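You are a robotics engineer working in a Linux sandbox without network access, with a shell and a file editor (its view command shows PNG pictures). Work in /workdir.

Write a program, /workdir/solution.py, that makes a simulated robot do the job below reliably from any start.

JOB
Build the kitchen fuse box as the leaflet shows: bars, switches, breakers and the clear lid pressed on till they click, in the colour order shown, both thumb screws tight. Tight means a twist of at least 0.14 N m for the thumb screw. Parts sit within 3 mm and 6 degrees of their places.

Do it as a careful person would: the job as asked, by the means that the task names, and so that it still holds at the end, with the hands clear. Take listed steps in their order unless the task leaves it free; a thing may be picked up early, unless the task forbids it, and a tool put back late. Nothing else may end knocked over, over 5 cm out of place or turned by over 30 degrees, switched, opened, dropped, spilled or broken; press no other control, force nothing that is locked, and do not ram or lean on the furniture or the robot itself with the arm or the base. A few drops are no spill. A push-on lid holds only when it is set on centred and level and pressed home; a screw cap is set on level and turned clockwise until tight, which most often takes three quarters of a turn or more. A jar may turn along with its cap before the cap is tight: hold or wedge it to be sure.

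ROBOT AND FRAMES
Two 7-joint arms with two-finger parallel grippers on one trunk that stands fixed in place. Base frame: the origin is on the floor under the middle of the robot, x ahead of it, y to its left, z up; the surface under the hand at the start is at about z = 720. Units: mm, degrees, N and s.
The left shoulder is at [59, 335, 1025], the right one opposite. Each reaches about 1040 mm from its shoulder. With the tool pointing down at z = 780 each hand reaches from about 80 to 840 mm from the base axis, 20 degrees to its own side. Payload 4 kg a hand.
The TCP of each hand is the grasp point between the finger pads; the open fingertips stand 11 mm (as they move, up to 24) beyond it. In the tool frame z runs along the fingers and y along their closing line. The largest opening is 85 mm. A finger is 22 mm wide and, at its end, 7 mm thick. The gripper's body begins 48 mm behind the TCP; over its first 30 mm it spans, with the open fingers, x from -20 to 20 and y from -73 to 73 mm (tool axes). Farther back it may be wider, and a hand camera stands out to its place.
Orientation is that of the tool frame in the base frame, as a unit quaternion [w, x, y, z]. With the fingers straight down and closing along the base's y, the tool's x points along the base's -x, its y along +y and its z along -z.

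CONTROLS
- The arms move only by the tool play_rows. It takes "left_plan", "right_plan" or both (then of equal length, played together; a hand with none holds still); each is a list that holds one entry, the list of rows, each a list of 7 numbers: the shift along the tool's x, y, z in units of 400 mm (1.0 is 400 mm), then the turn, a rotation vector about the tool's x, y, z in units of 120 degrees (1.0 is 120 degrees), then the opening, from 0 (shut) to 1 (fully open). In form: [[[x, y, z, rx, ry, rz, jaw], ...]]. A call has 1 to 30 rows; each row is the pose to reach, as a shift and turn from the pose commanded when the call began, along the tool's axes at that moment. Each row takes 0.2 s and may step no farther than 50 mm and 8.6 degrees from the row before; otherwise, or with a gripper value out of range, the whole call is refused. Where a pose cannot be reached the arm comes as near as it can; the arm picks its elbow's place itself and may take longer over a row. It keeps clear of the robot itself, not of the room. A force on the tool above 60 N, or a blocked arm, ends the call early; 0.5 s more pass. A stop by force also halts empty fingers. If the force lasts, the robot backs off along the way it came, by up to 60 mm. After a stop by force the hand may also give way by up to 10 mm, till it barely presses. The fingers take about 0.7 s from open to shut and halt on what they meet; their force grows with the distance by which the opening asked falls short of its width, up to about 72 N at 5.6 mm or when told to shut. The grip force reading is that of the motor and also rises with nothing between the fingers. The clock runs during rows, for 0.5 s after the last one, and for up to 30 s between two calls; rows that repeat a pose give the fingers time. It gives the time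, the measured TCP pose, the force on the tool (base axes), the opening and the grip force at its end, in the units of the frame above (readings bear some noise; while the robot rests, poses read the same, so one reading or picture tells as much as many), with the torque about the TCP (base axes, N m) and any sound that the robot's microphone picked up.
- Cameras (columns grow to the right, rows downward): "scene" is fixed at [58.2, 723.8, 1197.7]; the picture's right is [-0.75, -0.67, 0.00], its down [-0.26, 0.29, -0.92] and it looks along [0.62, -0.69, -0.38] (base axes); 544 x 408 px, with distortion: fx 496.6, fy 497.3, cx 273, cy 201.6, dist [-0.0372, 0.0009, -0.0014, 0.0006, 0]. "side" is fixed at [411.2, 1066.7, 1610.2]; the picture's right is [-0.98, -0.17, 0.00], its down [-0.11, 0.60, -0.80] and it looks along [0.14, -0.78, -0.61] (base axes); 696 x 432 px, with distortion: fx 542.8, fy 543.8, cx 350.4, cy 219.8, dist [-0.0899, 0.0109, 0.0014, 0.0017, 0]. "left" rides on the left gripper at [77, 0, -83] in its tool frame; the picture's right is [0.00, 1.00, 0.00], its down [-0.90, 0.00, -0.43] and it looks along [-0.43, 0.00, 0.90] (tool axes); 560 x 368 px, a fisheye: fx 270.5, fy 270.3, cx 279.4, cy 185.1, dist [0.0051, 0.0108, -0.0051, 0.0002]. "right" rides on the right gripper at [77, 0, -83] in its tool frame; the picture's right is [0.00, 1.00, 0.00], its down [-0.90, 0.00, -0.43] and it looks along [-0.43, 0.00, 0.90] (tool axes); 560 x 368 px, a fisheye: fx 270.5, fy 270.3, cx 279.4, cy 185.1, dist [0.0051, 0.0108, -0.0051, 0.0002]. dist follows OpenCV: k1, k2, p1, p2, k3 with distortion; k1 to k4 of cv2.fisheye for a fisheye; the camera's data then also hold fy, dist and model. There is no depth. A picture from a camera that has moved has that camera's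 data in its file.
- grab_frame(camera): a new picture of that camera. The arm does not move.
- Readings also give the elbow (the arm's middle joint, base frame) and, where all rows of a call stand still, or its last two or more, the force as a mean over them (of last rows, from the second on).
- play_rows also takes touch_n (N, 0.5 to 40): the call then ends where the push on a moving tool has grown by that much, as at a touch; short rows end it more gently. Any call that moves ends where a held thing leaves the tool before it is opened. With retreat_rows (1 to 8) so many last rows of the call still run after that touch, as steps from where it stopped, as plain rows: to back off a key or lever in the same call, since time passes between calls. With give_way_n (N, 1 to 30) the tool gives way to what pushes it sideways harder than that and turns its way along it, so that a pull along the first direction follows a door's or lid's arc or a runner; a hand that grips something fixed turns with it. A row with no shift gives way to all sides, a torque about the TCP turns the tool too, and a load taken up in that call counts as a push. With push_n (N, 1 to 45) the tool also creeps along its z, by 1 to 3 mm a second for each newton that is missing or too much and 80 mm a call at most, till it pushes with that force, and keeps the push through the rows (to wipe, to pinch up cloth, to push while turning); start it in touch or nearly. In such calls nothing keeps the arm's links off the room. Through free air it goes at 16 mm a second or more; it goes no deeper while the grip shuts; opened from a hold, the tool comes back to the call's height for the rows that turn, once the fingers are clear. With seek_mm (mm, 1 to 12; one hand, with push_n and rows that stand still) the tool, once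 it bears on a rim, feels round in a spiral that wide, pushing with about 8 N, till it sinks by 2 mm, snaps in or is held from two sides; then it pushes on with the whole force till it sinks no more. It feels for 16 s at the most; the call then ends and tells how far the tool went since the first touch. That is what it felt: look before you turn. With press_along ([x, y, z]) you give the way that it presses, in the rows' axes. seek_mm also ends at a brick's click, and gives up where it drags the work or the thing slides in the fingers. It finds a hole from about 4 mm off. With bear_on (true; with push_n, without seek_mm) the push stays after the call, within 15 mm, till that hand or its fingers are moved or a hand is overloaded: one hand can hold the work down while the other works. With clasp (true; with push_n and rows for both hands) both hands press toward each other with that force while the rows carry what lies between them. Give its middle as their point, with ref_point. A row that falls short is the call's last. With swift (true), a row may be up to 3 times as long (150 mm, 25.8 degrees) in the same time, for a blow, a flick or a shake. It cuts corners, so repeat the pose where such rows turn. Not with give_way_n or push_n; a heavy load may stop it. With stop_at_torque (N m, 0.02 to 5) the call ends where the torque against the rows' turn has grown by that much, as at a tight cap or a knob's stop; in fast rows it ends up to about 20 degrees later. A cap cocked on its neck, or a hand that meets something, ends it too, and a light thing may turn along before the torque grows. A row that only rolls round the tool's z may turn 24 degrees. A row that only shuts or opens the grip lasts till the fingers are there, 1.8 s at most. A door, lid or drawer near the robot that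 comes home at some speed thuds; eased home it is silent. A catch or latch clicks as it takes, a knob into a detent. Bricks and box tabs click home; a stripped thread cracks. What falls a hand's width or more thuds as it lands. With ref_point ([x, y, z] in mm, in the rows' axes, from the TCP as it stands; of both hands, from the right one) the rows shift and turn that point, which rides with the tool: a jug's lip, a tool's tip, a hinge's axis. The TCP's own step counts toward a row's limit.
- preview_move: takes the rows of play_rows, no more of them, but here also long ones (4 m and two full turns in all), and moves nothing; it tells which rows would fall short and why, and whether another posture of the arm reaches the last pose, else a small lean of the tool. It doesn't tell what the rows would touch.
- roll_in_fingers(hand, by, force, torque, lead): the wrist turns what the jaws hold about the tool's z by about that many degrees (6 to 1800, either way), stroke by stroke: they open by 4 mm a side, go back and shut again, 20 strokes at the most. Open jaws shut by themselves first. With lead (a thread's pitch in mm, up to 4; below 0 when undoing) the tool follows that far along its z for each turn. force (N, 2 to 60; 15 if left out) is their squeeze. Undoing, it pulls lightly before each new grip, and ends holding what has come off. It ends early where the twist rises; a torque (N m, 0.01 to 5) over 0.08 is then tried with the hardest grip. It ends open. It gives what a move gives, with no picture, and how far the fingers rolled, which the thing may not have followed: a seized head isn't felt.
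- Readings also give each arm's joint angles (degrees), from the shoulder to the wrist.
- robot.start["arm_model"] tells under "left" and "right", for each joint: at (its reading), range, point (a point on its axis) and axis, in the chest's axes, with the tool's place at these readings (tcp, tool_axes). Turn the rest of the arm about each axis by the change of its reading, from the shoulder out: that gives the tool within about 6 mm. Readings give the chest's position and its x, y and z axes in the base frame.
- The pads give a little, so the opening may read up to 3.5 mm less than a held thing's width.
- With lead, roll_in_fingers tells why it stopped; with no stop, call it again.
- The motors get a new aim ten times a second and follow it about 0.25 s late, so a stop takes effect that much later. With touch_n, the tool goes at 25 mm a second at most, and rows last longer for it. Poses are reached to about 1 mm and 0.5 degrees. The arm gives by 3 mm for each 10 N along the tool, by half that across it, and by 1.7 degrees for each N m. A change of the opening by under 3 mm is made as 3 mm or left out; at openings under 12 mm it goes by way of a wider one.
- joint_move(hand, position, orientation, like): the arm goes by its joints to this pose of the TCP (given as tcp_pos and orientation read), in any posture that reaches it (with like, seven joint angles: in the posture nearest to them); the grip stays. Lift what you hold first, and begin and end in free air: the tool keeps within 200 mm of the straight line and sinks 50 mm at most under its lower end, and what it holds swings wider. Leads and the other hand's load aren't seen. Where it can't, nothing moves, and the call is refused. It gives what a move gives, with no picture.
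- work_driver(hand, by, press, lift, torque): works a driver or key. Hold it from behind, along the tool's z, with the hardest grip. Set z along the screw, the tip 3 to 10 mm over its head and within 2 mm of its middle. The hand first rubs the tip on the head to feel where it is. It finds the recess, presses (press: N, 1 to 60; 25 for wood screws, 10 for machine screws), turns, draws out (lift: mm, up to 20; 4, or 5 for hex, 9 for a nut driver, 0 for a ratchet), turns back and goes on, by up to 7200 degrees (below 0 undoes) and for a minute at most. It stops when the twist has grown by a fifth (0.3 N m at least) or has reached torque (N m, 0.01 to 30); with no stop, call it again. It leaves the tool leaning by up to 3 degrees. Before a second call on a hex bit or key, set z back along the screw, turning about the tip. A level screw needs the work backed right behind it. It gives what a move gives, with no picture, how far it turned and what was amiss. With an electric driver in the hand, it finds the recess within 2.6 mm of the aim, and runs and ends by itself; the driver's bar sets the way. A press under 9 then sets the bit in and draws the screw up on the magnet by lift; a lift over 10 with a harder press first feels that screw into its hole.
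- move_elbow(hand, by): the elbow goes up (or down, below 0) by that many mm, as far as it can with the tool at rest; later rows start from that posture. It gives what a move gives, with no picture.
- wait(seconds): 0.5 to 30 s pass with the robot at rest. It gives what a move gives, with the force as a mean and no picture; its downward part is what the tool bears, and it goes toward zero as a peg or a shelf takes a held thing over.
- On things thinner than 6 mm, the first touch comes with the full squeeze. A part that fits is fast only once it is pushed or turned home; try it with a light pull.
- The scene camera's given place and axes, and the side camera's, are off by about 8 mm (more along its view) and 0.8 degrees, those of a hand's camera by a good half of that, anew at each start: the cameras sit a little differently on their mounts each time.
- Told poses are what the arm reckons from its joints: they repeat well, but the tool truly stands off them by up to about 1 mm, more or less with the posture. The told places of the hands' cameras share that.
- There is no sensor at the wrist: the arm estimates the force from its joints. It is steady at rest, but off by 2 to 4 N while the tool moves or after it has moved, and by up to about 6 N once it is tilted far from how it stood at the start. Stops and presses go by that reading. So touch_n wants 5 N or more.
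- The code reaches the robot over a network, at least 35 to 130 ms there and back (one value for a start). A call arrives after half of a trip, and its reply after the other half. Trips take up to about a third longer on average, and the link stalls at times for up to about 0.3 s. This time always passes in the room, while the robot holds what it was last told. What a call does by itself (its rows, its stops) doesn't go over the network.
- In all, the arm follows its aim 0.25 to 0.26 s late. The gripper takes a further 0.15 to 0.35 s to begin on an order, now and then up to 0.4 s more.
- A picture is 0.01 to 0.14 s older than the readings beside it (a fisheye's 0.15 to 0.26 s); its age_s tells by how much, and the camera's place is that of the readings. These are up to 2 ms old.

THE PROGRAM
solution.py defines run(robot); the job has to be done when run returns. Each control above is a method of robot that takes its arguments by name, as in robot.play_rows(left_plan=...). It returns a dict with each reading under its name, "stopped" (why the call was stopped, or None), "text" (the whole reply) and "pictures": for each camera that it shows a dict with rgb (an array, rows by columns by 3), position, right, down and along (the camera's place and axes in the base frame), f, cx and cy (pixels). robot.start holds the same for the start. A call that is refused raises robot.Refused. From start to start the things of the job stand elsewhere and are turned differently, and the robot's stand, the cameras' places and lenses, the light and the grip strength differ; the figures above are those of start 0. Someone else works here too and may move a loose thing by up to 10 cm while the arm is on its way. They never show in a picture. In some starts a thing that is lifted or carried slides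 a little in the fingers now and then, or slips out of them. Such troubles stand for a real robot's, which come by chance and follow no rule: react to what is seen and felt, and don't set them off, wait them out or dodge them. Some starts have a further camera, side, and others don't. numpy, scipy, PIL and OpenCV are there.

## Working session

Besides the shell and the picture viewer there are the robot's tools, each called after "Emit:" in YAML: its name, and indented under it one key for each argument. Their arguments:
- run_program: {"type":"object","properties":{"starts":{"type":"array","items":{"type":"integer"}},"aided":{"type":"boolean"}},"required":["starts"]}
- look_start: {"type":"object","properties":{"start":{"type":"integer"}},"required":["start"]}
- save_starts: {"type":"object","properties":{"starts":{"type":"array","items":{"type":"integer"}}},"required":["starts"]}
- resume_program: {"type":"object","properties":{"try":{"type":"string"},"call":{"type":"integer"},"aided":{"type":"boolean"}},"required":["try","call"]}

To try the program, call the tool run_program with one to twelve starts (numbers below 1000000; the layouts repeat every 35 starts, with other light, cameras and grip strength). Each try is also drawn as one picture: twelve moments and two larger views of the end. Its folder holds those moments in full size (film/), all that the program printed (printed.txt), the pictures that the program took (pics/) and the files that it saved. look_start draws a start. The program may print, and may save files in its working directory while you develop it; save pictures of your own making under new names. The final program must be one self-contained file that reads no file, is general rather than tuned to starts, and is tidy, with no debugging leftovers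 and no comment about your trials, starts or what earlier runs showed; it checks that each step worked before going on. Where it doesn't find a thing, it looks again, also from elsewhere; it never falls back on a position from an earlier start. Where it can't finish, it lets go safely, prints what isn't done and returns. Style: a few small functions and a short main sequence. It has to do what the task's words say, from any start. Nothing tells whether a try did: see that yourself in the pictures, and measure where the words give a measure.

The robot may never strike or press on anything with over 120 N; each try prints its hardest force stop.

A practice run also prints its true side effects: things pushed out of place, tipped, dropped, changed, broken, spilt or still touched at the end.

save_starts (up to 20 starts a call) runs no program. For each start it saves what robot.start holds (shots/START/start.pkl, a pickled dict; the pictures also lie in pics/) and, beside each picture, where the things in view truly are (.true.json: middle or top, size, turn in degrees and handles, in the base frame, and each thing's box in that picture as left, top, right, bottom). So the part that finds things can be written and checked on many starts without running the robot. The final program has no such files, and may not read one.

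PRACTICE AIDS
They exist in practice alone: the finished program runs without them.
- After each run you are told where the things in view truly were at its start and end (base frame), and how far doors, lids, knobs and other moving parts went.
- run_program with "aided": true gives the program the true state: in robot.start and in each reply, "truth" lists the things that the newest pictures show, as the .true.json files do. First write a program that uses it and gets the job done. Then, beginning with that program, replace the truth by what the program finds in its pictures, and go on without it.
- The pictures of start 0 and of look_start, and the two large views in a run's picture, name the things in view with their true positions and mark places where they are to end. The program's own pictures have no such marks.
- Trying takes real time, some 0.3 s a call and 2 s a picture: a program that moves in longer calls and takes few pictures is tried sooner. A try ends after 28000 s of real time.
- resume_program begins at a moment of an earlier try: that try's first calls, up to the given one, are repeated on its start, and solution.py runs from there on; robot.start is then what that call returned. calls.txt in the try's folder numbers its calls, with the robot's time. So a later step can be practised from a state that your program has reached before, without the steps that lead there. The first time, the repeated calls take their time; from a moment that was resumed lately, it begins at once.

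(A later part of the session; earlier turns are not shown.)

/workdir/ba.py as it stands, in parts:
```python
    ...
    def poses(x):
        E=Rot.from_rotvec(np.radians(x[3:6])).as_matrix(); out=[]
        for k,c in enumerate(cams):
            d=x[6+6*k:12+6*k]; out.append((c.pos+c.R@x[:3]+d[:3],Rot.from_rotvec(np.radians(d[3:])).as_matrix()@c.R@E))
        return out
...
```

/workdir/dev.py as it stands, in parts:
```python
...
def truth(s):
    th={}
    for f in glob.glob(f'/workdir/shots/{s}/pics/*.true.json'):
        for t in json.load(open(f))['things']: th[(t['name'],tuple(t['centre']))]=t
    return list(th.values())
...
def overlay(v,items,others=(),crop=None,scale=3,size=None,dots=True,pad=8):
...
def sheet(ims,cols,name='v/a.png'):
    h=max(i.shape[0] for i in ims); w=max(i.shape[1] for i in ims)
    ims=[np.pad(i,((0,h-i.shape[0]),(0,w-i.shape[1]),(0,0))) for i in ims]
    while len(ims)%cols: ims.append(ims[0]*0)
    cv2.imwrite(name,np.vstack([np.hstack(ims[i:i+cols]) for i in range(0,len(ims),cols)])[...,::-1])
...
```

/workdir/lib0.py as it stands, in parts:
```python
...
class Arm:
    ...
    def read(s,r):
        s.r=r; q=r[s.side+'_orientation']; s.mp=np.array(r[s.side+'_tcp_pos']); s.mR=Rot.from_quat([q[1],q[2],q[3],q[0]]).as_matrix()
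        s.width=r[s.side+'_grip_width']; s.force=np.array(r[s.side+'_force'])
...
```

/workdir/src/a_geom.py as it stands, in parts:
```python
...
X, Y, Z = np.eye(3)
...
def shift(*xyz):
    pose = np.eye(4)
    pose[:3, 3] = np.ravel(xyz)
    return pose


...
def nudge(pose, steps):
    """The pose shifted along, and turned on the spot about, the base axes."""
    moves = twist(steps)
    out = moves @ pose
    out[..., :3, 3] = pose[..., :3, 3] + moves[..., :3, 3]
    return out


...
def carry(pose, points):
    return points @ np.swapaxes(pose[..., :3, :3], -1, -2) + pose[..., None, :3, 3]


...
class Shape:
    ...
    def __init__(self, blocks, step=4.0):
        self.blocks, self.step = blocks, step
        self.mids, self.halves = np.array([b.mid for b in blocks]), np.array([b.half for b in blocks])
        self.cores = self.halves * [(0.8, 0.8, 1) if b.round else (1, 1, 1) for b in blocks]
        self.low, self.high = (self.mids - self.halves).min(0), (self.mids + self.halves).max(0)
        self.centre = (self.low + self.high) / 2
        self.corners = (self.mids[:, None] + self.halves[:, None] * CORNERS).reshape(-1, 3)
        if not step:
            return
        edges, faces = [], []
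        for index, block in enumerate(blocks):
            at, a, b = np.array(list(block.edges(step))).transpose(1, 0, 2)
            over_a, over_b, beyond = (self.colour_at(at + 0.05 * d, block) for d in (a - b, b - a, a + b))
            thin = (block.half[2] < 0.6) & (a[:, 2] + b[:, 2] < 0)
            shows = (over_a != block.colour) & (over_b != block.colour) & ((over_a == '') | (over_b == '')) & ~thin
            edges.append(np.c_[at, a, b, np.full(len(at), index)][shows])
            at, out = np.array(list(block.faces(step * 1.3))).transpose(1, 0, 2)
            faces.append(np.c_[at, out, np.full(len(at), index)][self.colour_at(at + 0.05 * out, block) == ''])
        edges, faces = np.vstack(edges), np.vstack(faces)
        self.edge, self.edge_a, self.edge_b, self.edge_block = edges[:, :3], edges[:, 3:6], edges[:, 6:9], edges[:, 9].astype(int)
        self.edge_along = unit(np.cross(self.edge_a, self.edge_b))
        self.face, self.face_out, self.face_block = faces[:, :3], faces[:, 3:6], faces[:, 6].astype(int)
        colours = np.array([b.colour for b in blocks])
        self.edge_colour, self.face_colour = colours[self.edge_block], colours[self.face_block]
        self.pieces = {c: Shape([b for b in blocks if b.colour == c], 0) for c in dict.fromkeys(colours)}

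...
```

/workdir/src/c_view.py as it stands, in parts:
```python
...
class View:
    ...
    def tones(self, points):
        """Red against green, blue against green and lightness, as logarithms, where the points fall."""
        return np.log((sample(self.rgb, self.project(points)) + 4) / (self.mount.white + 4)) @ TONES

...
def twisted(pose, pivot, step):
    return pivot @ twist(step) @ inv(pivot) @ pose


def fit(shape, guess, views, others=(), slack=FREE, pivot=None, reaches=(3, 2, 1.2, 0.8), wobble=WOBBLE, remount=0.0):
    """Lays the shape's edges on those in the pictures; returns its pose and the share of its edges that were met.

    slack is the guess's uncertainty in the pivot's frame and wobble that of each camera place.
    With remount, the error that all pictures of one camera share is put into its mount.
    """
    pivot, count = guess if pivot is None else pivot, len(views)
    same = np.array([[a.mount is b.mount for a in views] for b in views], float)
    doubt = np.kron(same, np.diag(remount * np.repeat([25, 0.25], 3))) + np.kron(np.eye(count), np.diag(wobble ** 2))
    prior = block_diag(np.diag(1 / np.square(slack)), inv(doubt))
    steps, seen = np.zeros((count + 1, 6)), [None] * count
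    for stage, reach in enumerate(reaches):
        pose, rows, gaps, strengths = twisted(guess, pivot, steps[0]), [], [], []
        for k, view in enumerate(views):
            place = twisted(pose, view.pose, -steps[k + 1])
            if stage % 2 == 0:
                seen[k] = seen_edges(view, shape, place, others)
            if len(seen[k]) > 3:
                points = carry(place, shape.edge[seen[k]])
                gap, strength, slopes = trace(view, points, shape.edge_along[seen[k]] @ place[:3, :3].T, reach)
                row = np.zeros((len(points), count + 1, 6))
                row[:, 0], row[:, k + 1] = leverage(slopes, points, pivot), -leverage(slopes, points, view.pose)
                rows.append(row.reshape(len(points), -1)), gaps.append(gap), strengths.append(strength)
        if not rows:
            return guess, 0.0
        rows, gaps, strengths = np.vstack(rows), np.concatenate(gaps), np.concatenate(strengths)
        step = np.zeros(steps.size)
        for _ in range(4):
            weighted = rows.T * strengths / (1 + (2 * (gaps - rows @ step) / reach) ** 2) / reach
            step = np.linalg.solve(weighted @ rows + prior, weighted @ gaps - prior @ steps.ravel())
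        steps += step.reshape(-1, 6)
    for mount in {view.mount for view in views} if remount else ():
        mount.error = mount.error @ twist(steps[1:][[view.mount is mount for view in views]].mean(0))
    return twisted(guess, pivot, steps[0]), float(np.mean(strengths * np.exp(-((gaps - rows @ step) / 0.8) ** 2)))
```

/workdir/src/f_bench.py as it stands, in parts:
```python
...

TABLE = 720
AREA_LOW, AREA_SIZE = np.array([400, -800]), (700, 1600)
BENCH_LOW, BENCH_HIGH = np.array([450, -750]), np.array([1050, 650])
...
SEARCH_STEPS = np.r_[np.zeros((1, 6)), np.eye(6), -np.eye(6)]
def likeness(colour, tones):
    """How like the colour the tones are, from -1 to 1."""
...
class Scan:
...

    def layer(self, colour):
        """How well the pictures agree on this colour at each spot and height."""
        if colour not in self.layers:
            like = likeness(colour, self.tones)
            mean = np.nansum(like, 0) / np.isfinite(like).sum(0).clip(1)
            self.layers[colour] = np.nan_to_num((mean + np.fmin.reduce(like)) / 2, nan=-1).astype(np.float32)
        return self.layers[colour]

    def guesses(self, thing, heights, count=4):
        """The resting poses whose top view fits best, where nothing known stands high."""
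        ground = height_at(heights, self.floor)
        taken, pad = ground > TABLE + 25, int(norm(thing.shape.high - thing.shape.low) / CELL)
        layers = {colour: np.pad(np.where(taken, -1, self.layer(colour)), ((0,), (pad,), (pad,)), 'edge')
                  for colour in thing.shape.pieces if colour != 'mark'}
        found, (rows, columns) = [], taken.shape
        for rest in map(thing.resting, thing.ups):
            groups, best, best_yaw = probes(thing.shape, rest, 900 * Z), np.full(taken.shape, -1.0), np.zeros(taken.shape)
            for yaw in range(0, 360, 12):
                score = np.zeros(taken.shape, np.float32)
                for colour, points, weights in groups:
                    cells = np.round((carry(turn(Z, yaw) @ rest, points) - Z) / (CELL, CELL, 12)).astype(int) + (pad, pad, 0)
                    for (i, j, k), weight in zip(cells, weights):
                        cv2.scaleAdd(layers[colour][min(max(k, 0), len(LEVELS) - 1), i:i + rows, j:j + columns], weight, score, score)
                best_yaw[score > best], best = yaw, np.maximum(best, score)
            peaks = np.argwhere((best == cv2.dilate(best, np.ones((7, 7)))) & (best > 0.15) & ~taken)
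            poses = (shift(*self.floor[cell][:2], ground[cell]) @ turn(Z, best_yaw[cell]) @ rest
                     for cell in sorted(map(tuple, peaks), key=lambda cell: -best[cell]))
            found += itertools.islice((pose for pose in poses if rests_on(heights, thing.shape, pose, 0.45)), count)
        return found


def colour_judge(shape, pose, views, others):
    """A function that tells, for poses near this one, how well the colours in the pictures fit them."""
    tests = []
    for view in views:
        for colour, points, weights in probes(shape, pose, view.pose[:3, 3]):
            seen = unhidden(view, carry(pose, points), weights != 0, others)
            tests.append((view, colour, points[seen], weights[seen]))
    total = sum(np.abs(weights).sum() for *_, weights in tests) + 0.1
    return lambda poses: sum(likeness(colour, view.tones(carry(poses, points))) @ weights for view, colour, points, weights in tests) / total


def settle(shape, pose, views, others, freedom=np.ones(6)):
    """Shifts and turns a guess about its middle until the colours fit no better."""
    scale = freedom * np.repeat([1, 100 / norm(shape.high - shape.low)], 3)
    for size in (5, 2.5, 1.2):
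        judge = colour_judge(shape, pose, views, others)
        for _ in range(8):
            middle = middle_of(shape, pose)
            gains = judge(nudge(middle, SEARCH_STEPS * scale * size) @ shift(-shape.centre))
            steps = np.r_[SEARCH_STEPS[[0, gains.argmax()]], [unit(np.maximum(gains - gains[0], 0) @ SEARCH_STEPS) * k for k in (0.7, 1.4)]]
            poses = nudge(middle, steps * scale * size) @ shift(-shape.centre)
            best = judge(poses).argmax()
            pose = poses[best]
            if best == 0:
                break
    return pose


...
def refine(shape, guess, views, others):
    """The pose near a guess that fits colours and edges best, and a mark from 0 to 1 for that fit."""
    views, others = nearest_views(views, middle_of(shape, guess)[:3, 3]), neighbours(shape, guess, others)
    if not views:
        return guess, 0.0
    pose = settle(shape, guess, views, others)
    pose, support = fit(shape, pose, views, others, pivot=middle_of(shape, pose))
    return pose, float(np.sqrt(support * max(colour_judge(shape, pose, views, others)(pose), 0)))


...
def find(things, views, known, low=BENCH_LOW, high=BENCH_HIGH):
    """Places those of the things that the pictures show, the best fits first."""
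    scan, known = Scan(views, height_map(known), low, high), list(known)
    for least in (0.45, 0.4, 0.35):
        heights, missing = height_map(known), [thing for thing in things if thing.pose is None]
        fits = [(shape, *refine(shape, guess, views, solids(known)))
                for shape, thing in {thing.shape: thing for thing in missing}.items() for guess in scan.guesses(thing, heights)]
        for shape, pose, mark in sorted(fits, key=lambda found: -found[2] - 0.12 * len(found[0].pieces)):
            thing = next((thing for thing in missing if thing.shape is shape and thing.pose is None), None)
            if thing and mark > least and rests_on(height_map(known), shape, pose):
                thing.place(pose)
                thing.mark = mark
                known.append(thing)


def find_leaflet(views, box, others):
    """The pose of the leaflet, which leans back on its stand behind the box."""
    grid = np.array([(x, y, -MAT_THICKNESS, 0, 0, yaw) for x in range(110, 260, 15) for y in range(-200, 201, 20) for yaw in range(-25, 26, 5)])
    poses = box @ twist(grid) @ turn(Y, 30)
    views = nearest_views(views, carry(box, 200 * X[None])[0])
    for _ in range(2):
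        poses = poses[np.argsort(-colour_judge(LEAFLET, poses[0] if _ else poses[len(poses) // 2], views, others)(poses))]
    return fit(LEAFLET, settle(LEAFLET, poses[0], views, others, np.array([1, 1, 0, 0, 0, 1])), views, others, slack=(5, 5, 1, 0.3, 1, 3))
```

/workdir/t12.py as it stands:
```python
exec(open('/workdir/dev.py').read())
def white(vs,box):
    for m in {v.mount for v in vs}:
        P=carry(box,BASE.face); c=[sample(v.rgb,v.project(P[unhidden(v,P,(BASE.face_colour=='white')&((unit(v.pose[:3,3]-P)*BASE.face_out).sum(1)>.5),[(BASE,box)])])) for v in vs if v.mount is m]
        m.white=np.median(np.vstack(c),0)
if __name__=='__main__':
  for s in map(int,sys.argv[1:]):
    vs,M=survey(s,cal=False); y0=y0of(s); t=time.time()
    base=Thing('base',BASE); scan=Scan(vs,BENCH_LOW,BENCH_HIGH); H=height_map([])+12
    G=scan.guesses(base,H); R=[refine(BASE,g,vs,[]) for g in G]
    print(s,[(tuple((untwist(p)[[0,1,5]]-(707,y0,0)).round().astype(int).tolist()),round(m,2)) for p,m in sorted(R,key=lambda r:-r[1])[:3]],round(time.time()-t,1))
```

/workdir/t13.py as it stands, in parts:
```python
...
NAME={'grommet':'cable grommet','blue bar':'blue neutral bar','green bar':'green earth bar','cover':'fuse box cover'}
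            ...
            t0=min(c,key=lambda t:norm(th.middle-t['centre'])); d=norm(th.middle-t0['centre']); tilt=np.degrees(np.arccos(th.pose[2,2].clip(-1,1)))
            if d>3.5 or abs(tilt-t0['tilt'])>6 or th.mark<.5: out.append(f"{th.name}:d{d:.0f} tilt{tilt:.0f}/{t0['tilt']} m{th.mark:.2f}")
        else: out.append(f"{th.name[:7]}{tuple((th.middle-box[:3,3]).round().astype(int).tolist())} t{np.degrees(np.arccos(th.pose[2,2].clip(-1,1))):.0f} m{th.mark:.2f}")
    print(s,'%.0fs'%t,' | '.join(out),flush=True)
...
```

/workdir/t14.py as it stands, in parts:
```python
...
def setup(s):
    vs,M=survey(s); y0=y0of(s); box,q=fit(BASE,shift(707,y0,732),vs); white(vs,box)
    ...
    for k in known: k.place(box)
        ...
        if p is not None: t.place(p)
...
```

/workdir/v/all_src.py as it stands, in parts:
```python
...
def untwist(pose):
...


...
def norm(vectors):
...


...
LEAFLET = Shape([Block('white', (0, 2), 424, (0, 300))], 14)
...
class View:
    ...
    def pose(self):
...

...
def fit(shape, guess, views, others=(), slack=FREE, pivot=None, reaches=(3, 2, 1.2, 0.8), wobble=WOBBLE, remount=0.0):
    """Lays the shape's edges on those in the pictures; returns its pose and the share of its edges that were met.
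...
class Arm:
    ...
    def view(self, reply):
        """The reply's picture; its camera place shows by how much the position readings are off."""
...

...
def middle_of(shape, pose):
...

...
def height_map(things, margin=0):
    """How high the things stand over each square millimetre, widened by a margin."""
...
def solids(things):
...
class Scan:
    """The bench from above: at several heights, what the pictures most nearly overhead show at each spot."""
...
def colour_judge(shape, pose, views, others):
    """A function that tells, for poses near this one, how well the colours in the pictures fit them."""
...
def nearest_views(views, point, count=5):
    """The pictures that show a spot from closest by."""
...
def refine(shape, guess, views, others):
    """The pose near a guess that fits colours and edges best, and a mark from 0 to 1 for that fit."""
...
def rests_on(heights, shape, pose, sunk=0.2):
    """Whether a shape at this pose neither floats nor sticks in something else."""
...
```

```bash
cat /tmp/bash_jobs.1000/937b1c9b1340/stdout | sed 's/ | cloth.*//; s/leaflet/LF/' | sort -n | cut -c1-260
```

```text
0 60s earth leakage switch:MISSING | S(-154, -145, 15) t1 m0.74 | S(-155, -85, 15) t3 m0.72 | L(-158, 318, 15) t1 m0.57 | LF(216, 26, 118) t29 m0.57
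1 47s blue bar:MISSING | earth leakage switch:d1 tilt2/0 m0.46 | black breaker:d4 tilt4/0 m0.55 | blank module:d356 tilt92/0 m0.53 | S(-155, -86, 16) t3 m0.66 | S(-123, -151, 10) t90 m0.66 | L(-139, 284, 18) t3 m0.67 | LF(226, 61, 120) t30 m0.80
2 47s grommet:d1 tilt98/90 m0.57 | green bar:d1 tilt82/90 m0.57 | black breaker:d200 tilt90/0 m0.64 | blank module:d204 tilt0/90 m0.62 | S(-154, -145, 15) t2 m0.70 | S(-108, -121, 10) t91 m0.62 | L(-140, 283, 18) t3 m0.62 | LF(232, 65, 120) t30 m0.69
3 42s black breaker:d209 tilt102/0 m0.57 | blank module:d204 tilt0/102 m0.63 | S(-155, -119, 10) t92 m0.64 | S(129, -70, -2) t93 m0.51 | L(-139, 283, 17) t4 m0.62 | LF(261, -103, 116) t30 m0.66
4 50s blank module:d433 tilt85/0 m0.59 | S(-132, -99, 10) t91 m0.61 | S(113, 35, -2) t93 m0.56 | L(-175, 263, 16) t3 m0.67 | LF(245, 18, 116) t31 m0.72
5 42s blue bar:MISSING | green bar:d2 tilt98/90 m0.62 | earth leakage switch:d1 tilt3/0 m0.47 | black breaker:d4 tilt3/0 m0.51 | S(-155, -85, 15) t2 m0.69 | S(-131, -165, 10) t90 m0.61 | L(-140, 284, 17) t3 m0.62 | LF(234, 21, 118) t30 m0.71
7 45s blue bar:MISSING | green bar:d1 tilt93/90 m0.49 | blank module:d448 tilt20/0 m0.56 | S(-141, -164, 10) t91 m0.63 | S(-121, -99, 9) t90 m0.60 | L(-140, 283, 17) t1 m0.63 | LF(284, -76, 120) t30 m0.81
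9 43s grommet:d2 tilt8/0 m0.60 | grommet:d5 tilt1/0 m0.59 | green bar:d3 tilt74/67 m0.46 | black breaker:d1 tilt2/0 m0.49 | blank module:MISSING | S(-155, -85, 15) t2 m0.63 | S(-110, -137, 11) t92 m0.61 | L(-175, 274, 15) t4 m0.52 | LF(216, -81, 116) t31 m0.58
10 41s blank module:d540 tilt20/0 m0.52 | S(-154, -145, 15) t2 m0.69 | S(-154, -85, 15) t1 m0.68 | L(-140, 284, 15) t1 m0.59 | LF(248, -122, 120) t30 m0.80
11 36s S(-155, -85, 15) t1 m0.68 | S(114, -94, -2) t92 m0.56 | L(-162, 247, 15) t3 m0.57 | LF(270, 23, 117) t30 m0.63
12 39s blue bar:MISSING | S(-154, -23, 10) t92 m0.61 | S(-110, -92, 10) t92 m0.58 | L(-140, 284, 18) t3 m0.77 | LF(273, -21, 116) t30 m0.71
13 37s grommet:d1 tilt81/90 m0.65 | blue bar:d2 tilt67/90 m0.57 | busbar:d1 tilt7/0 m0.63 | earth leakage switch:d1 tilt3/0 m0.47 | S(-155, -86, 15) t4 m0.68 | S(-117, -122, 10) t93 m0.58 | L(-139, 284, 17) t3 m0.70 | LF(266, -99, 117) t29 m0.69
14 39s S(-154, -85, 15) t2 m0.67 | S(-114, -89, 10) t91 m0.59 | L(-172, 239, 15) t2 m0.52 | LF(260, -52, 115) t31 m0.63
15 50s blue bar:MISSING | green bar:d1 tilt84/90 m0.53 | black breaker:MISSING | blank module:d133 tilt0/0 m0.61 | S(-155, -84, 15) t3 m0.62 | S(-124, -159, 9) t94 m0.61 | L(-140, 282, 17) t2 m0.60 | LF(268, -100, 120) t30 m0.59
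17 41s S(-154, -84, 16) t2 m0.66 | S(-108, -124, 11) t91 m0.58 | L(-140, 283, 17) t3 m0.69 | LF(231, -1, 120) t30 m0.74
18 37s green b(-26, -429, -6) t89 m0.55 | black breaker:d192 tilt90/0 m0.60 | blank module:d389 tilt20/90 m0.53 | S(-157, -114, 10) t91 m0.65 | S(113, -81, -2) t90 m0.51 | L(-139, 283, 19) t3 m0.67 | LF(266, 54, 121) t29 m0.73
19 61s grommet:d1 tilt94/90 m0.48 | green bar:d1 tilt95/90 m0.43 | earth leakage switch:d270 tilt90/0 m0.39 | black breaker:d1 tilt1/0 m0.47 | S(-155, -144, 15) t3 m0.62 | S(-117, -113, 10) t92 m0.56 | L(-140, 283, 15) t1 m0.63 | LF(251, -103, 119) t30 m0.75
20 48s busbar:d0 tilt0/0 m0.49 | S(-155, -146, 15) t5 m0.68 | S(116, 61, -4) t80 m0.47 | L(-140, 282, 17) t3 m0.64 | LF(254, 117, 121) t30 m0.60
21 43s S(-111, -92, 11) t94 m0.61 | S(121, -75, -2) t95 m0.55 | L(-139, 284, 17) t4 m0.63 | LF(282, -76, 115) t31 m0.68
22 38s blank module:d481 tilt20/105 m0.58 | S(-155, -85, 16) t3 m0.69 | S(-154, -145, 16) t1 m0.67 | L(-107, 336, 16) t3 m0.64 | LF(230, -28, 116) t31 m0.67
23 46s S(-136, -95, 10) t92 m0.62 | S(118, -120, -2) t90 m0.56 | L(-168, 289, 16) t1 m0.46 | LF(263, -70, 119) t29 m0.69
24 46s blank module:d300 tilt21/90 m0.54 | S(-154, -85, 15) t0 m0.65 | S(-155, -145, 15) t3 m0.63 | L(-141, 284, 17) t3 m0.57 | LF(212, -41, 120) t30 m0.63
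25 50s blue bar:MISSING | earth leakage switch:MISSING | black breaker:d98 tilt96/0 m0.56 | blank module:d620 tilt9/96 m0.47 | S(-154, -144, 14) t2 m0.64 | S(-154, -84, 15) t3 m0.64 | L(-139, 284, 18) t3 m0.78 | LF(221, 41, 117) t31 m0.65
26 46s green bar:d4 tilt69/63 m0.45 | S(-155, -85, 15) t2 m0.67 | S(-119, -92, 9) t91 m0.60 | L(-140, 283, 16) t3 m0.61 | LF(218, -24, 120) t30 m0.65
27 40s green bar:MISSING | S(-128, -140, 10) t92 m0.67 | S(124, -12, -2) t92 m0.64 | L(-139, 283, 17) t3 m0.71 | LF(271, 41, 116) t31 m0.74
28 46s blank module:d423 tilt21/0 m0.46 | S(-154, -85, 15) t2 m0.63 | S(115, -167, -3) t89 m0.56 | L(-174, 278, 15) t1 m0.56 | LF(261, -96, 120) t29 m0.82
29 50s grommet:d0 tilt96/90 m0.65 | grommet:d1 tilt97/90 m0.58 | blue bar:MISSING | blank module:d435 tilt78/0 m0.55 | S(-154, -86, 15) t4 m0.65 | S(-142, -128, 10) t91 m0.60 | L(-140, 283, 15) t2 m0.52 | LF(240, 59, 120) t30 m0.71
30 53s black breaker:d2 tilt1/0 m0.50 | S(-155, -145, 15) t3 m0.68 | S(120, 17, -3) t68 m0.43 | L(-150, 315, 18) t3 m0.53 | LF(289, -9, 119) t30 m0.84
31 45s blue bar:MISSING | black breaker:d1 tilt3/0 m0.46 | blank module:d447 tilt94/0 m0.60 | S(-125, -89, 10) t94 m0.61 | S(117, -93, -2) t86 m0.51 | L(-139, 283, 18) t3 m0.66 | LF(283, -54, 118) t31 m0.64
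32 47s blue bar:d1 tilt81/90 m0.63 | blank module:MISSING | S(-154, -85, 15) t1 m0.67 | S(137, -13, -3) t80 m0.49 | L(-140, 283, 15) t1 m0.58 | LF(279, 21, 120) t29 m0.78
33 54s blue bar:d4 tilt72/66 m0.40 | green bar:d4 tilt92/126 m0.41 | black breaker:d112 tilt99/0 m0.52 | blank module:d505 tilt20/99 m0.57 | S(-116, -122, 10) t94 m0.56 | S(133, -45, -2) t94 m0.50 | L(-158, 311, 16) t1 m0.50 | LF(257, -14, 119) t29 m0.68
34 51s green bar:d2 tilt71/67 m0.48 | earth leakage switch:d264 tilt97/0 m0.37 | black breaker:d168 tilt90/0 m0.58 | blank module:d322 tilt21/90 m0.63 | S(-109, -95, 10) t95 m0.61 | S(-120, -151, 10) t91 m0.57 | L(-140, 284, 16) t1 m0.62 | LF(255, -7, 120) t30
```

```bash
cd /workdir; cat > t16.py <<'E'
exec(open('/workdir/t14.py').read().split("if __name__=='__main__':\n  ims")[0])
ims=[]
for s,name in ((1,'blank module'),(7,'blank module'),(4,'blank module'),(2,'black breaker'),(2,'blank module'),(5,'earth leakage switch')):
    vs,box,known,things=setup(s); c=[t for t in things if t.name==name]; th=max(c,key=lambda t:-t.pose[2,2]); known+=[t for t in things if t is not th and t.pose is not None]
    V=nearest_views(vs,th.middle); O=solids(known)
    print(s,name,(th.middle-box[:3,3]).round(),colour_judge(th.shape,th.pose,V,O)(th.pose),fit(th.shape,th.pose,V,O)[1],len(V))
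    ims+=[overlay(v,[(th.shape,th.pose)],O,size=(300,260)) for v in (V*5)[:5]]
sheet(ims,5)
E
python3 t16.py
```

```text
1 blank module [-242. -538.   29.] 0.5540357130952481 0.48967560186341624 1
7 blank module [-240.   13.   31.] 0.6277617965803599 0.4948069869828468 3
4 blank module [-237.   -4.   39.] 0.6874802787010105 0.542764098473745 4
2 black breaker [-170. -405.    9.] 0.6811062181607266 0.5883022629340879 5
2 blank module [ -54. -245.   34.] 0.5187935463109609 0.690699716584344 5
5 earth leakage switch [ -55. -310.   39.] 0.5145764945481572 0.6045741789180312 5
```

View /workdir/v/a.png

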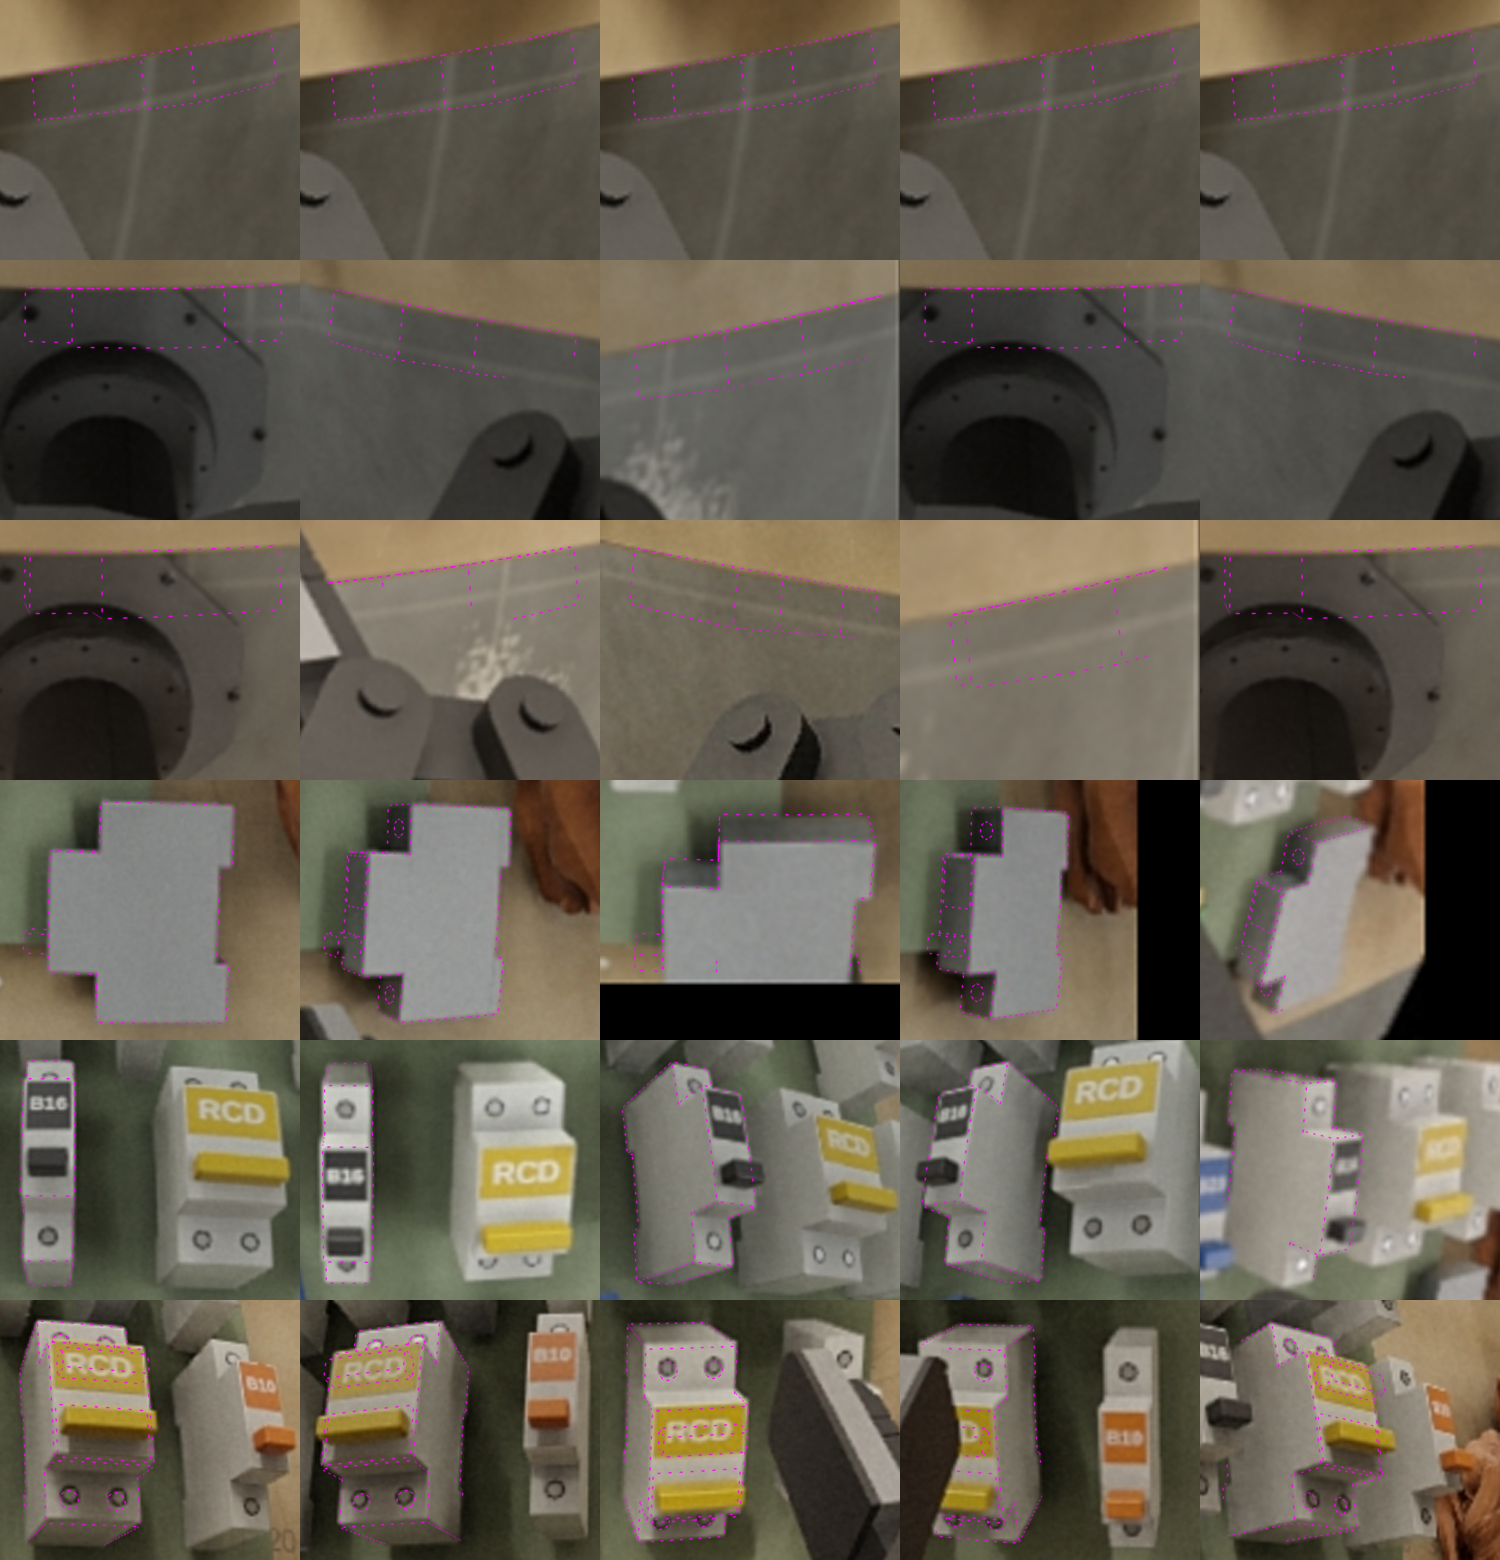

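```bash
cd /workdir; python3 - <<'E'
s=open('src/c_view.py').read()
s=s.replace("pose, rows, gaps, strengths = twisted(guess, pivot, steps[0]), [], [], []","pose, rows, gaps, strengths, groups = twisted(guess, pivot, steps[0]), [], [], [], []")
s=s.replace("gaps.append(gap), strengths.append(strength)\n","gaps.append(gap), strengths.append(strength)\n                groups.append(shape.edge_group[seen[k]])\n")
s=s.replace('''    return twisted(guess, pivot, steps[0]), float(np.mean(strengths * np.exp(-((gaps - rows @ step) / 0.8) ** 2)))''',
'''    groups, met = np.concatenate(groups), strengths * np.exp(-((gaps - rows @ step) / 0.8) ** 2)
    sizes = np.bincount(groups)
    return twisted(guess, pivot, steps[0]), strict_mean(np.bincount(groups, met) / sizes.clip(1), np.sqrt(sizes))''')
s=s.replace('''def fit(shape''','''def strict_mean(shares, weights):
    """A mean that counts a share near zero heavily."""
    return float(np.exp(np.average(np.log(np.maximum(shares, 0) + 0.08), weights=weights + 1e-9)) - 0.08)


def fit(shape''')
open('src/c_view.py','w').write(s)
s=open('src/a_geom.py').read()
s=s.replace("        self.face, self.face_out,","        self.edge_group = 3 * self.edge_block + np.abs(self.edge_along).argmax(1)\n        self.face, self.face_out,")
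open('src/a_geom.py','w').write(s)
s=open('src/f_bench.py').read()
s=s.replace('''    def layer(self, colour):
        """How well the pictures agree on this colour at each spot and height."""
        if colour not in self.layers:
            like = likeness(colour, self.tones)
            mean = np.nansum(like, 0) / np.isfinite(like).sum(0).clip(1)
            self.layers[colour] = np.nan_to_num((mean + np.fmin.reduce(like)) / 2, nan=-1).astype(np.float32)
        return self.layers[colour]

    def guesses(self, thing, heights, count=4):''','''    def layer(self, colour, depth):
        """How well so many pictures agree on this colour at each spot and height."""
        if (colour, depth) not in self.layers:
            like = likeness(colour, self.tones[:depth])
            mean = np.nansum(like, 0) / np.isfinite(like).sum(0).clip(1)
            self.layers[colour, depth] = np.nan_to_num((mean + np.fmin.reduce(like)) / 2, nan=-1).astype(np.float32)
        return self.layers[colour, depth]

    def guesses(self, thing, heights, depth=1, count=4):''').replace("self.layer(colour))","self.layer(colour, depth))")
s=s.replace("taken, pad = ground > TABLE + 25,","taken, pad = (ground > TABLE + 25) | (self.floor[..., 0] < TABLE_EDGE + 8),")
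s=s.replace("TABLE = 720\n","TABLE, TABLE_EDGE = 720, 460\n")
s=s.replace('''    total = sum(np.abs(weights).sum() for *_, weights in tests) + 0.1
    return lambda poses: sum(likeness(colour, view.tones(carry(poses, points))) @ weights for view, colour, points, weights in tests) / total
''','''    return tests


def colour_scores(tests, poses):
    """For each test, how well the colours in its picture fit the poses."""
    return np.array([likeness(colour, view.tones(carry(poses, points))) @ weights for view, colour, points, weights in tests])


def colour_mark(tests, pose):
    """From 0 to 1: how well each of the colours fits."""
    if not tests:
        return 0.0
    colours = np.unique([colour for _, colour, *_ in tests], return_inverse=True)[1]
    totals = np.bincount(colours, [np.abs(weights).sum() for *_, weights in tests])
    return strict_mean(np.bincount(colours, colour_scores(tests, pose)) / (totals + 0.05), totals)
''').replace('''def colour_judge(shape, pose, views, others):
    """A function that tells, for poses near this one, how well the colours in the pictures fit them."""''','''def colour_tests(shape, pose, views, others):
    """The probes that each picture shows of a shape near this pose."""''')
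s=s.replace("judge = colour_judge(shape, pose, views, others)\n        for _ in range(8):","tests = colour_tests(shape, pose, views, others)\n        for _ in range(8 if tests else 0):")
s=s.replace("gains = judge(nudge(middle, SEARCH_STEPS * scale * size) @ shift(-shape.centre))","gains = colour_scores(tests, nudge(middle, SEARCH_STEPS * scale * size) @ shift(-shape.centre)).sum(0)")
s=s.replace("best = judge(poses).argmax()","best = colour_scores(tests, poses).sum(0).argmax()")
s=s.replace("float(np.sqrt(support * max(colour_judge(shape, pose, views, others)(pose), 0)))","abs(support * colour_mark(colour_tests(shape, pose, views, others), pose)) ** 0.5")
s=s.replace("for least in (0.45, 0.4, 0.35):","for depth, least in ((2, 0.45), (1, 0.4), (3, 0.33)):").replace("scan.guesses(thing, heights)]","scan.guesses(thing, heights, depth)]")
s=s.replace("0.12 * len(found[0].pieces)","0.08 * len(found[0].pieces)")
s=s.replace('''        poses = poses[np.argsort(-colour_judge(LEAFLET, poses[0] if _ else poses[len(poses) // 2], views, others)(poses))]
    return fit(LEAFLET, settle(LEAFLET, poses[0], views''','''        pose = poses[colour_scores(colour_tests(LEAFLET, pose, views, others), poses).sum(0).argmax()]
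    return fit(LEAFLET, settle(LEAFLET, pose, views''').replace("    views = nearest_views(views, carry(box, 200 * X[None])[0])\n","    pose, views = poses[len(poses) // 2], nearest_views(views, carry(box, 200 * X[None])[0])\n")
open('src/f_bench.py','w').write(s)
s=open('t13.py').read()
s=s.replace("or th.mark<.5","or th.mark<.42").replace("abs(tilt-t0['tilt'])>6","abs(tilt-t0['tilt'])>9").replace("d>3.5","d>4.5")
s=s.replace('''        else: out.append(''','''        elif th.name!='cloth': out.append(''').replace("th.name[:7]","th.name[0]")
open('t13.py','w').write(s)
E
(python3 t13.py 0 1 3 5 7 25 > v/l1.txt & python3 t13.py 2 4 9 15 33 34 > v/l2.txt; wait); cat v/l1.txt v/l2.txt | sort -n
```

```text
0 58s earth leakage switch:MISSING | t(-154, -145, 15) t1 m0.75 | t(-155, -85, 15) t3 m0.72 | c(-158, 318, 15) t1 m0.57 | l(216, 26, 118) t29 m0.37
1 46s blank module:d357 tilt94/0 m0.47 | t(-155, -86, 16) t4 m0.65 | t(-123, -151, 10) t90 m0.63 | c(-139, 284, 18) t3 m0.59 | l(226, 61, 120) t30 m0.72
2 50s t(-154, -145, 15) t1 m0.67 | t(-108, -121, 10) t91 m0.58 | c(-140, 282, 18) t3 m0.56 | l(232, 65, 120) t30 m0.51
3 49s grommet:d0 tilt100/90 m0.60 | t(-155, -119, 10) t92 m0.61 | t(129, -70, -2) t93 m0.46 | c(-139, 283, 17) t4 m0.55 | l(261, -103, 116) t30 m0.41
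4 47s t(-132, -99, 10) t91 m0.59 | t(113, 35, -2) t92 m0.51 | c(-175, 263, 16) t3 m0.64 | l(245, 18, 116) t31 m0.58
5 60s blue bar:MISSING | green bar:MISSING | blank module:d766 tilt9/0 m0.34 | t(-155, -85, 15) t2 m0.71 | t(-131, -165, 10) t90 m0.60 | c(-140, 285, 16) t2 m0.59 | l(234, 21, 118) t30 m0.57
7 54s blue bar:MISSING | busbar:d5 tilt87/0 m0.65 | blank module:d450 tilt19/0 m0.52 | t(-141, -164, 10) t91 m0.59 | t(-120, -91, 0) t2 m0.56 | c(-140, 283, 17) t1 m0.60 | l(284, -76, 120) t30 m0.74
9 47s grommet:d6 tilt6/0 m0.54 | green bar:d3 tilt74/67 m0.41 | black breaker:d191 tilt90/0 m0.43 | blank module:d133 tilt0/0 m0.59 | t(-154, -85, 15) t1 m0.60 | t(-110, -137, 11) t92 m0.59 | c(-175, 274, 15) t4 m0.50 | l(216, -81, 116) t31 m0.40
15 59s blue bar:MISSING | green bar:d1 tilt83/90 m0.42 | busbar:d6 tilt85/0 m0.63 | black breaker:d268 tilt94/0 m0.51 | blank module:d133 tilt0/0 m0.60 | t(-155, -84, 15) t2 m0.64 | t(-124, -159, 9) t93 m0.57 | c(-140, 282, 17) t2 m0.56 | l(268, -100, 120) t30 m0.32
25 48s blue bar:MISSING | blank module:d479 tilt88/96 m0.50 | t(-154, -84, 15) t3 m0.65 | t(-154, -145, 14) t1 m0.65 | c(-139, 284, 18) t3 m0.71 | l(221, 41, 117) t31 m0.48
33 47s blue bar:d4 tilt72/66 m0.36 | green bar:d4 tilt92/126 m0.35 | black breaker:d189 tilt97/0 m0.55 | blank module:d505 tilt20/99 m0.50 | t(-116, -122, 10) t94 m0.52 | t(133, -45, -2) t94 m0.45 | c(-158, 311, 16) t1 m0.49 | l(257, -14, 119) t29 m0.52
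34 54s black breaker:d168 tilt90/0 m0.41 | blank module:d166 tilt0/90 m0.50 | t(-109, -95, 10) t94 m0.57 | t(-120, -151, 10) t91 m0.55 | c(-140, 284, 16) t1 m0.57 | l(255, -7, 120) t30 m0.63
```

```bash
cd /workdir; cat > t17.py <<'E'
exec(open('/workdir/t14.py').read().split("if __name__=='__main__':\n  ims")[0])
def parts(shape,p,vs,O):
    V=nearest_views(vs,middle_of(shape,p)[:3,3]); T=colour_tests(shape,p,V,O); sc=colour_scores(T,p); d={}
    for (v,c,P,w),s in zip(T,sc):
        l=likeness(c,v.tones(carry(p,P))); d.setdefault(c,np.zeros(4)); d[c]+=(l[w>0]@w[w>0],w[w>0].sum(),l[w<0]@w[w<0],-w[w<0].sum())
    return ' '.join(f'{c}:{a[0]/a[1]:.2f}/{a[2]/a[3]:.2f}' for c,a in d.items())+' e%.2f n%d'%(fit(shape,p,V,O,reaches=(1.2,.8))[1],len(V))
if __name__=='__main__':
  for a in sys.argv[1:]:
    s,name=a.split(':'); s=int(s)
    vs,box,known,things=setup(s); th=[t for t in things if t.name.startswith(name)][0]; name=th.name
    C=[np.array(t['centre'],float) for t in truth(s) if t['name']==NAME.get(name,name)]
    known+=things[-2:]; H=height_map(known); O=solids(known); sc=Scan(vs,H,(450,box[1,3]-520),(950,box[1,3]+520)); print('==',s,name,C)
    for depth in (1,2,3):
        G=sc.guesses(th,H,depth,12); near=[k for k,g in enumerate(G) if min(norm(middle_of(th.shape,g)[:2,3]-c[:2]) for c in C)<20 and (g[2,2]>.9 or depth==1)]
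        for k in near[:4]:
            p,m=refine(th.shape,G[k],vs,O); print('  depth',depth,'#',k,untwist(middle_of(th.shape,G[k]))[[0,1,2,5]].round(),G[k][2,:3].round(),'->',middle_of(th.shape,p)[:3,3].round(),p[2,:3].round(1),'m%.2f'%m,rests_on(H,th.shape,p),parts(th.shape,p,vs,O))
E
(python3 t17.py 0:earth 5:blue\ bar 5:green\ bar 7:busbar > v/l1.txt & python3 t17.py 1:blank 7:blank 9:black 15:black > v/l2.txt; wait); cat v/l1.txt v/l2.txt
```

```text
== 0 earth leakage switch [array([ 653., -300.,  770.])]
  depth 1 # 6 [ 654. -288.  770.    0.] [0. 0. 1.] -> [ 653. -300.  770.] [-0.  0.  1.] m0.69 True white:0.89/0.49 yellow:0.29/0.97 e0.71 n5
  depth 1 # 41 [ 669. -309.  750.    9.] [0. 1. 0.] -> [ 658. -310.  751.] [-0.1  1.  -0.1] m0.19 True white:0.24/0.55 yellow:-0.95/0.97 e0.15 n5
  depth 1 # 50 [ 669. -294.  750.   -9.] [ 0. -1.  0.] -> [ 664. -294.  744.] [ 0.  -1.  -0.1] m0.21 True white:0.16/0.64 yellow:-0.62/0.87 e0.18 n5
  depth 3 # 10 [ 651. -300.  770.    0.] [0. 0. 1.] -> [ 653. -300.  770.] [-0.  0.  1.] m0.68 True white:0.87/0.49 yellow:0.29/0.97 e0.71 n5
== 5 blue bar [array([ 557., -315.,  746.])]
  depth 1 # 12 [ 564. -316.  739.    0.] [1. 0. 0.] -> [ 566. -315.  746.] [ 1.  -0.  -0.2] m0.27 True blue:-0.51/0.92 brass:-0.16/0.89 e0.30 n5
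  depth 2 # 5 [ 555. -316.  746.    0.] [0. 0. 1.] -> [ 557. -315.  747.] [-0. -0.  1.] m0.48 True blue:0.09/1.00 brass:-0.33/1.00 e0.54 n5
== 5 green bar [array([ 530., -503.,  739.])]
  depth 1 # 2 [ 537. -493.  746.   24.] [0. 0. 1.] -> [ 540. -491.  739.] [ 0. -0.  1.] m0.24 False green:-0.97/0.68 brass:0.05/0.83 e0.35 n5
  depth 1 # 3 [ 522. -499.  746. -156.] [0. 0. 1.] -> [ 522. -506.  749.] [-0.4  0.   0.9] m0.26 False green:0.58/0.97 brass:-0.40/0.50 e0.22 n5
  depth 1 # 12 [ 528. -499.  739. -121.] [1. 0. 0.] -> [ 528. -504.  739.] [ 1.  -0.  -0.1] m0.56 False green:0.68/0.99 brass:0.53/0.77 e0.49 n5
  depth 2 # 0 [ 525. -505.  734. -168.] [0. 0. 1.] -> [ 520. -507.  742.] [-0.8  0.   0.6] m0.32 False green:0.60/0.97 brass:0.00/0.41 e0.23 n5
  depth 2 # 1 [ 519. -493.  734.   24.] [0. 0. 1.] -> [ 516. -508.  741.] [ 0.4 -0.   0.9] m0.28 False green:0.56/0.62 brass:0.03/0.51 e0.19 n5
  depth 2 # 2 [ 537. -493.  746.   24.] [0. 0. 1.] -> [ 540. -491.  739.] [ 0. -0.  1.] m0.24 False green:-0.97/0.68 brass:0.05/0.83 e0.35 n5
  depth 3 # 0 [ 525. -505.  734.   24.] [0. 0. 1.] -> [ 522. -505.  750.] [ 0.4 -0.   0.9] m0.28 False green:0.57/0.97 brass:-0.39/0.50 e0.23 n5
== 7 busbar [array([592., -20., 743.])]
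  depth 1 # 0 [594. -20. 743.   0.] [0. 0. 1.] -> [592. -20. 743.] [-0.  0.  1.] m0.62 True orange:0.66/0.87 e0.56 n5
  depth 1 # 1 [594.  -2. 743.   0.] [0. 0. 1.] -> [593.  -2. 743.] [0. 0. 1.] m0.45 True orange:0.54/0.80 e0.32 n5
  depth 1 # 2 [594. -38. 743.   0.] [0. 0. 1.] -> [593. -39. 743.] [0. 0. 1.] m0.43 True orange:0.45/0.78 e0.34 n5
  depth 1 # 12 [582. -26. 748.   0.] [-1.  0.  0.] -> [593. -21. 746.] [-0.9  0.   0.5] m0.50 True orange:0.64/0.93 e0.33 n5
  depth 2 # 0 [594. -20. 743.   0.] [0. 0. 1.] -> [592. -20. 743.] [-0.  0.  1.] m0.62 True orange:0.66/0.87 e0.56 n5
  depth 2 # 1 [594.  -2. 743.   0.] [0. 0. 1.] -> [593.  -2. 743.] [0. 0. 1.] m0.45 True orange:0.54/0.80 e0.32 n5
  depth 2 # 2 [594. -38. 743.   0.] [0. 0. 1.] -> [593. -39. 743.] [0. 0. 1.] m0.43 True orange:0.45/0.78 e0.34 n5
  depth 3 # 0 [594. -20. 743.   0.] [0. 0. 1.] -> [592. -20. 743.] [-0.  0.  1.] m0.62 True orange:0.66/0.87 e0.56 n5
  depth 3 # 1 [594.  -2. 743.   0.] [0. 0. 1.] -> [593.  -2. 743.] [0. 0. 1.] m0.45 True orange:0.54/0.80 e0.32 n5
  depth 3 # 2 [594. -38. 743.   0.] [0. 0. 1.] -> [593. -39. 743.] [0. 0. 1.] m0.43 True orange:0.45/0.78 e0.34 n5
== 1 blank module [array([ 755., -220.,  765.])]
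  depth 1 # 7 [ 753. -209.  765.    0.] [0. 0. 1.] -> [ 754. -210.  769.] [-0.  -0.1  1. ] m0.24 True grey:0.53/0.11 e0.23 n5
  depth 1 # 19 [ 750. -236.  773.  127.] [1. 0. 0.] -> [ 745. -226.  768.] [ 1.  -0.2  0. ] m0.32 True grey:0.54/0.31 e0.27 n5
  depth 1 # 34 [ 762. -218.  741.   28.] [0. 1. 0.] -> [ 761. -211.  747.] [ 0.1  1.  -0. ] m0.26 True grey:0.31/0.29 e0.21 n5
== 7 blank module [array([ 755., -370.,  765.])]
  depth 1 # 8 [ 756. -380.  766.  180.] [0. 0. 1.] -> [ 755. -370.  765.] [0. 0. 1.] m0.49 True grey:0.71/0.21 e0.50 n5
== 9 black breaker [array([ 755., -225.,  770.]), array([ 653., -185.,  770.])]
  depth 1 # 0 [ 657. -184.  771.    0.] [0. 0. 1.] -> [ 654. -185.  770.] [0. 0. 1.] m0.62 True white:0.97/0.75 dark:0.24/0.80 e0.56 n5
  depth 1 # 1 [ 756. -226.  771.    0.] [0. 0. 1.] -> [ 755. -225.  770.] [0. 0. 1.] m0.52 True white:0.82/0.50 dark:0.22/0.47 e0.51 n5
  depth 2 # 0 [ 756. -223.  771.    0.] [0. 0. 1.] -> [ 755. -225.  770.] [0. 0. 1.] m0.52 True white:0.83/0.50 dark:0.22/0.47 e0.51 n5
  depth 2 # 1 [ 657. -184.  771.  180.] [0. 0. 1.] -> [ 653. -185.  771.] [-0.  0.  1.] m0.45 True white:0.93/0.73 dark:-0.13/0.66 e0.46 n5
  depth 3 # 0 [ 657. -184.  771.  180.] [0. 0. 1.] -> [ 653. -185.  771.] [-0.  0.  1.] m0.45 True white:0.93/0.73 dark:-0.13/0.66 e0.46 n5
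  depth 3 # 2 [ 756. -226.  771.    0.] [0. 0. 1.] -> [ 755. -225.  770.] [0. 0. 1.] m0.52 True white:0.82/0.50 dark:0.22/0.47 e0.51 n5
== 15 black breaker [array([ 755., -275.,  770.]), array([ 653., -235.,  770.])]
  depth 1 # 0 [ 756. -273.  771.    0.] [0. 0. 1.] -> [ 755. -275.  770.] [ 0. -0.  1.] m0.57 True white:0.82/0.51 dark:0.37/0.54 e0.55 n5
  depth 1 # 1 [ 657. -234.  770.    0.] [0. 0. 1.] -> [ 653. -235.  770.] [ 0. -0.  1.] m0.63 True white:0.96/0.67 dark:0.36/0.65 e0.61 n5
  depth 1 # 17 [ 663. -234.  773.  127.] [1. 0. 0.] -> [ 664. -235.  771.] [1.  0.  0.1] m0.30 True white:0.76/0.26 dark:-0.14/0.37 e0.25 n5
  depth 1 # 35 [ 672. -237.  773.    0.] [-1.  0.  0.] -> [ 666. -236.  767.] [-1. -0.  0.] m0.33 True white:0.73/0.20 dark:-0.03/0.28 e0.31 n5
  depth 2 # 0 [ 756. -273.  771.    0.] [0. 0. 1.] -> [ 755. -275.  770.] [ 0. -0.  1.] m0.57 True white:0.82/0.51 dark:0.37/0.54 e0.55 n5
  depth 2 # 1 [ 648. -234.  770.  180.] [0. 0. 1.] -> [ 648. -235.  771.] [-0. -0.  1.] m0.37 True white:0.84/0.44 dark:0.31/0.47 e0.26 n5
  depth 3 # 0 [ 756. -273.  771.    0.] [0. 0. 1.] -> [ 755. -275.  770.] [ 0. -0.  1.] m0.57 True white:0.82/0.51 dark:0.37/0.54 e0.55 n5
  depth 3 # 1 [ 648. -234.  770.  180.] [0. 0. 1.] -> [ 648. -235.  771.] [-0. -0.  1.] m0.37 True white:0.84/0.44 dark:0.31/0.47 e0.26 n5
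```

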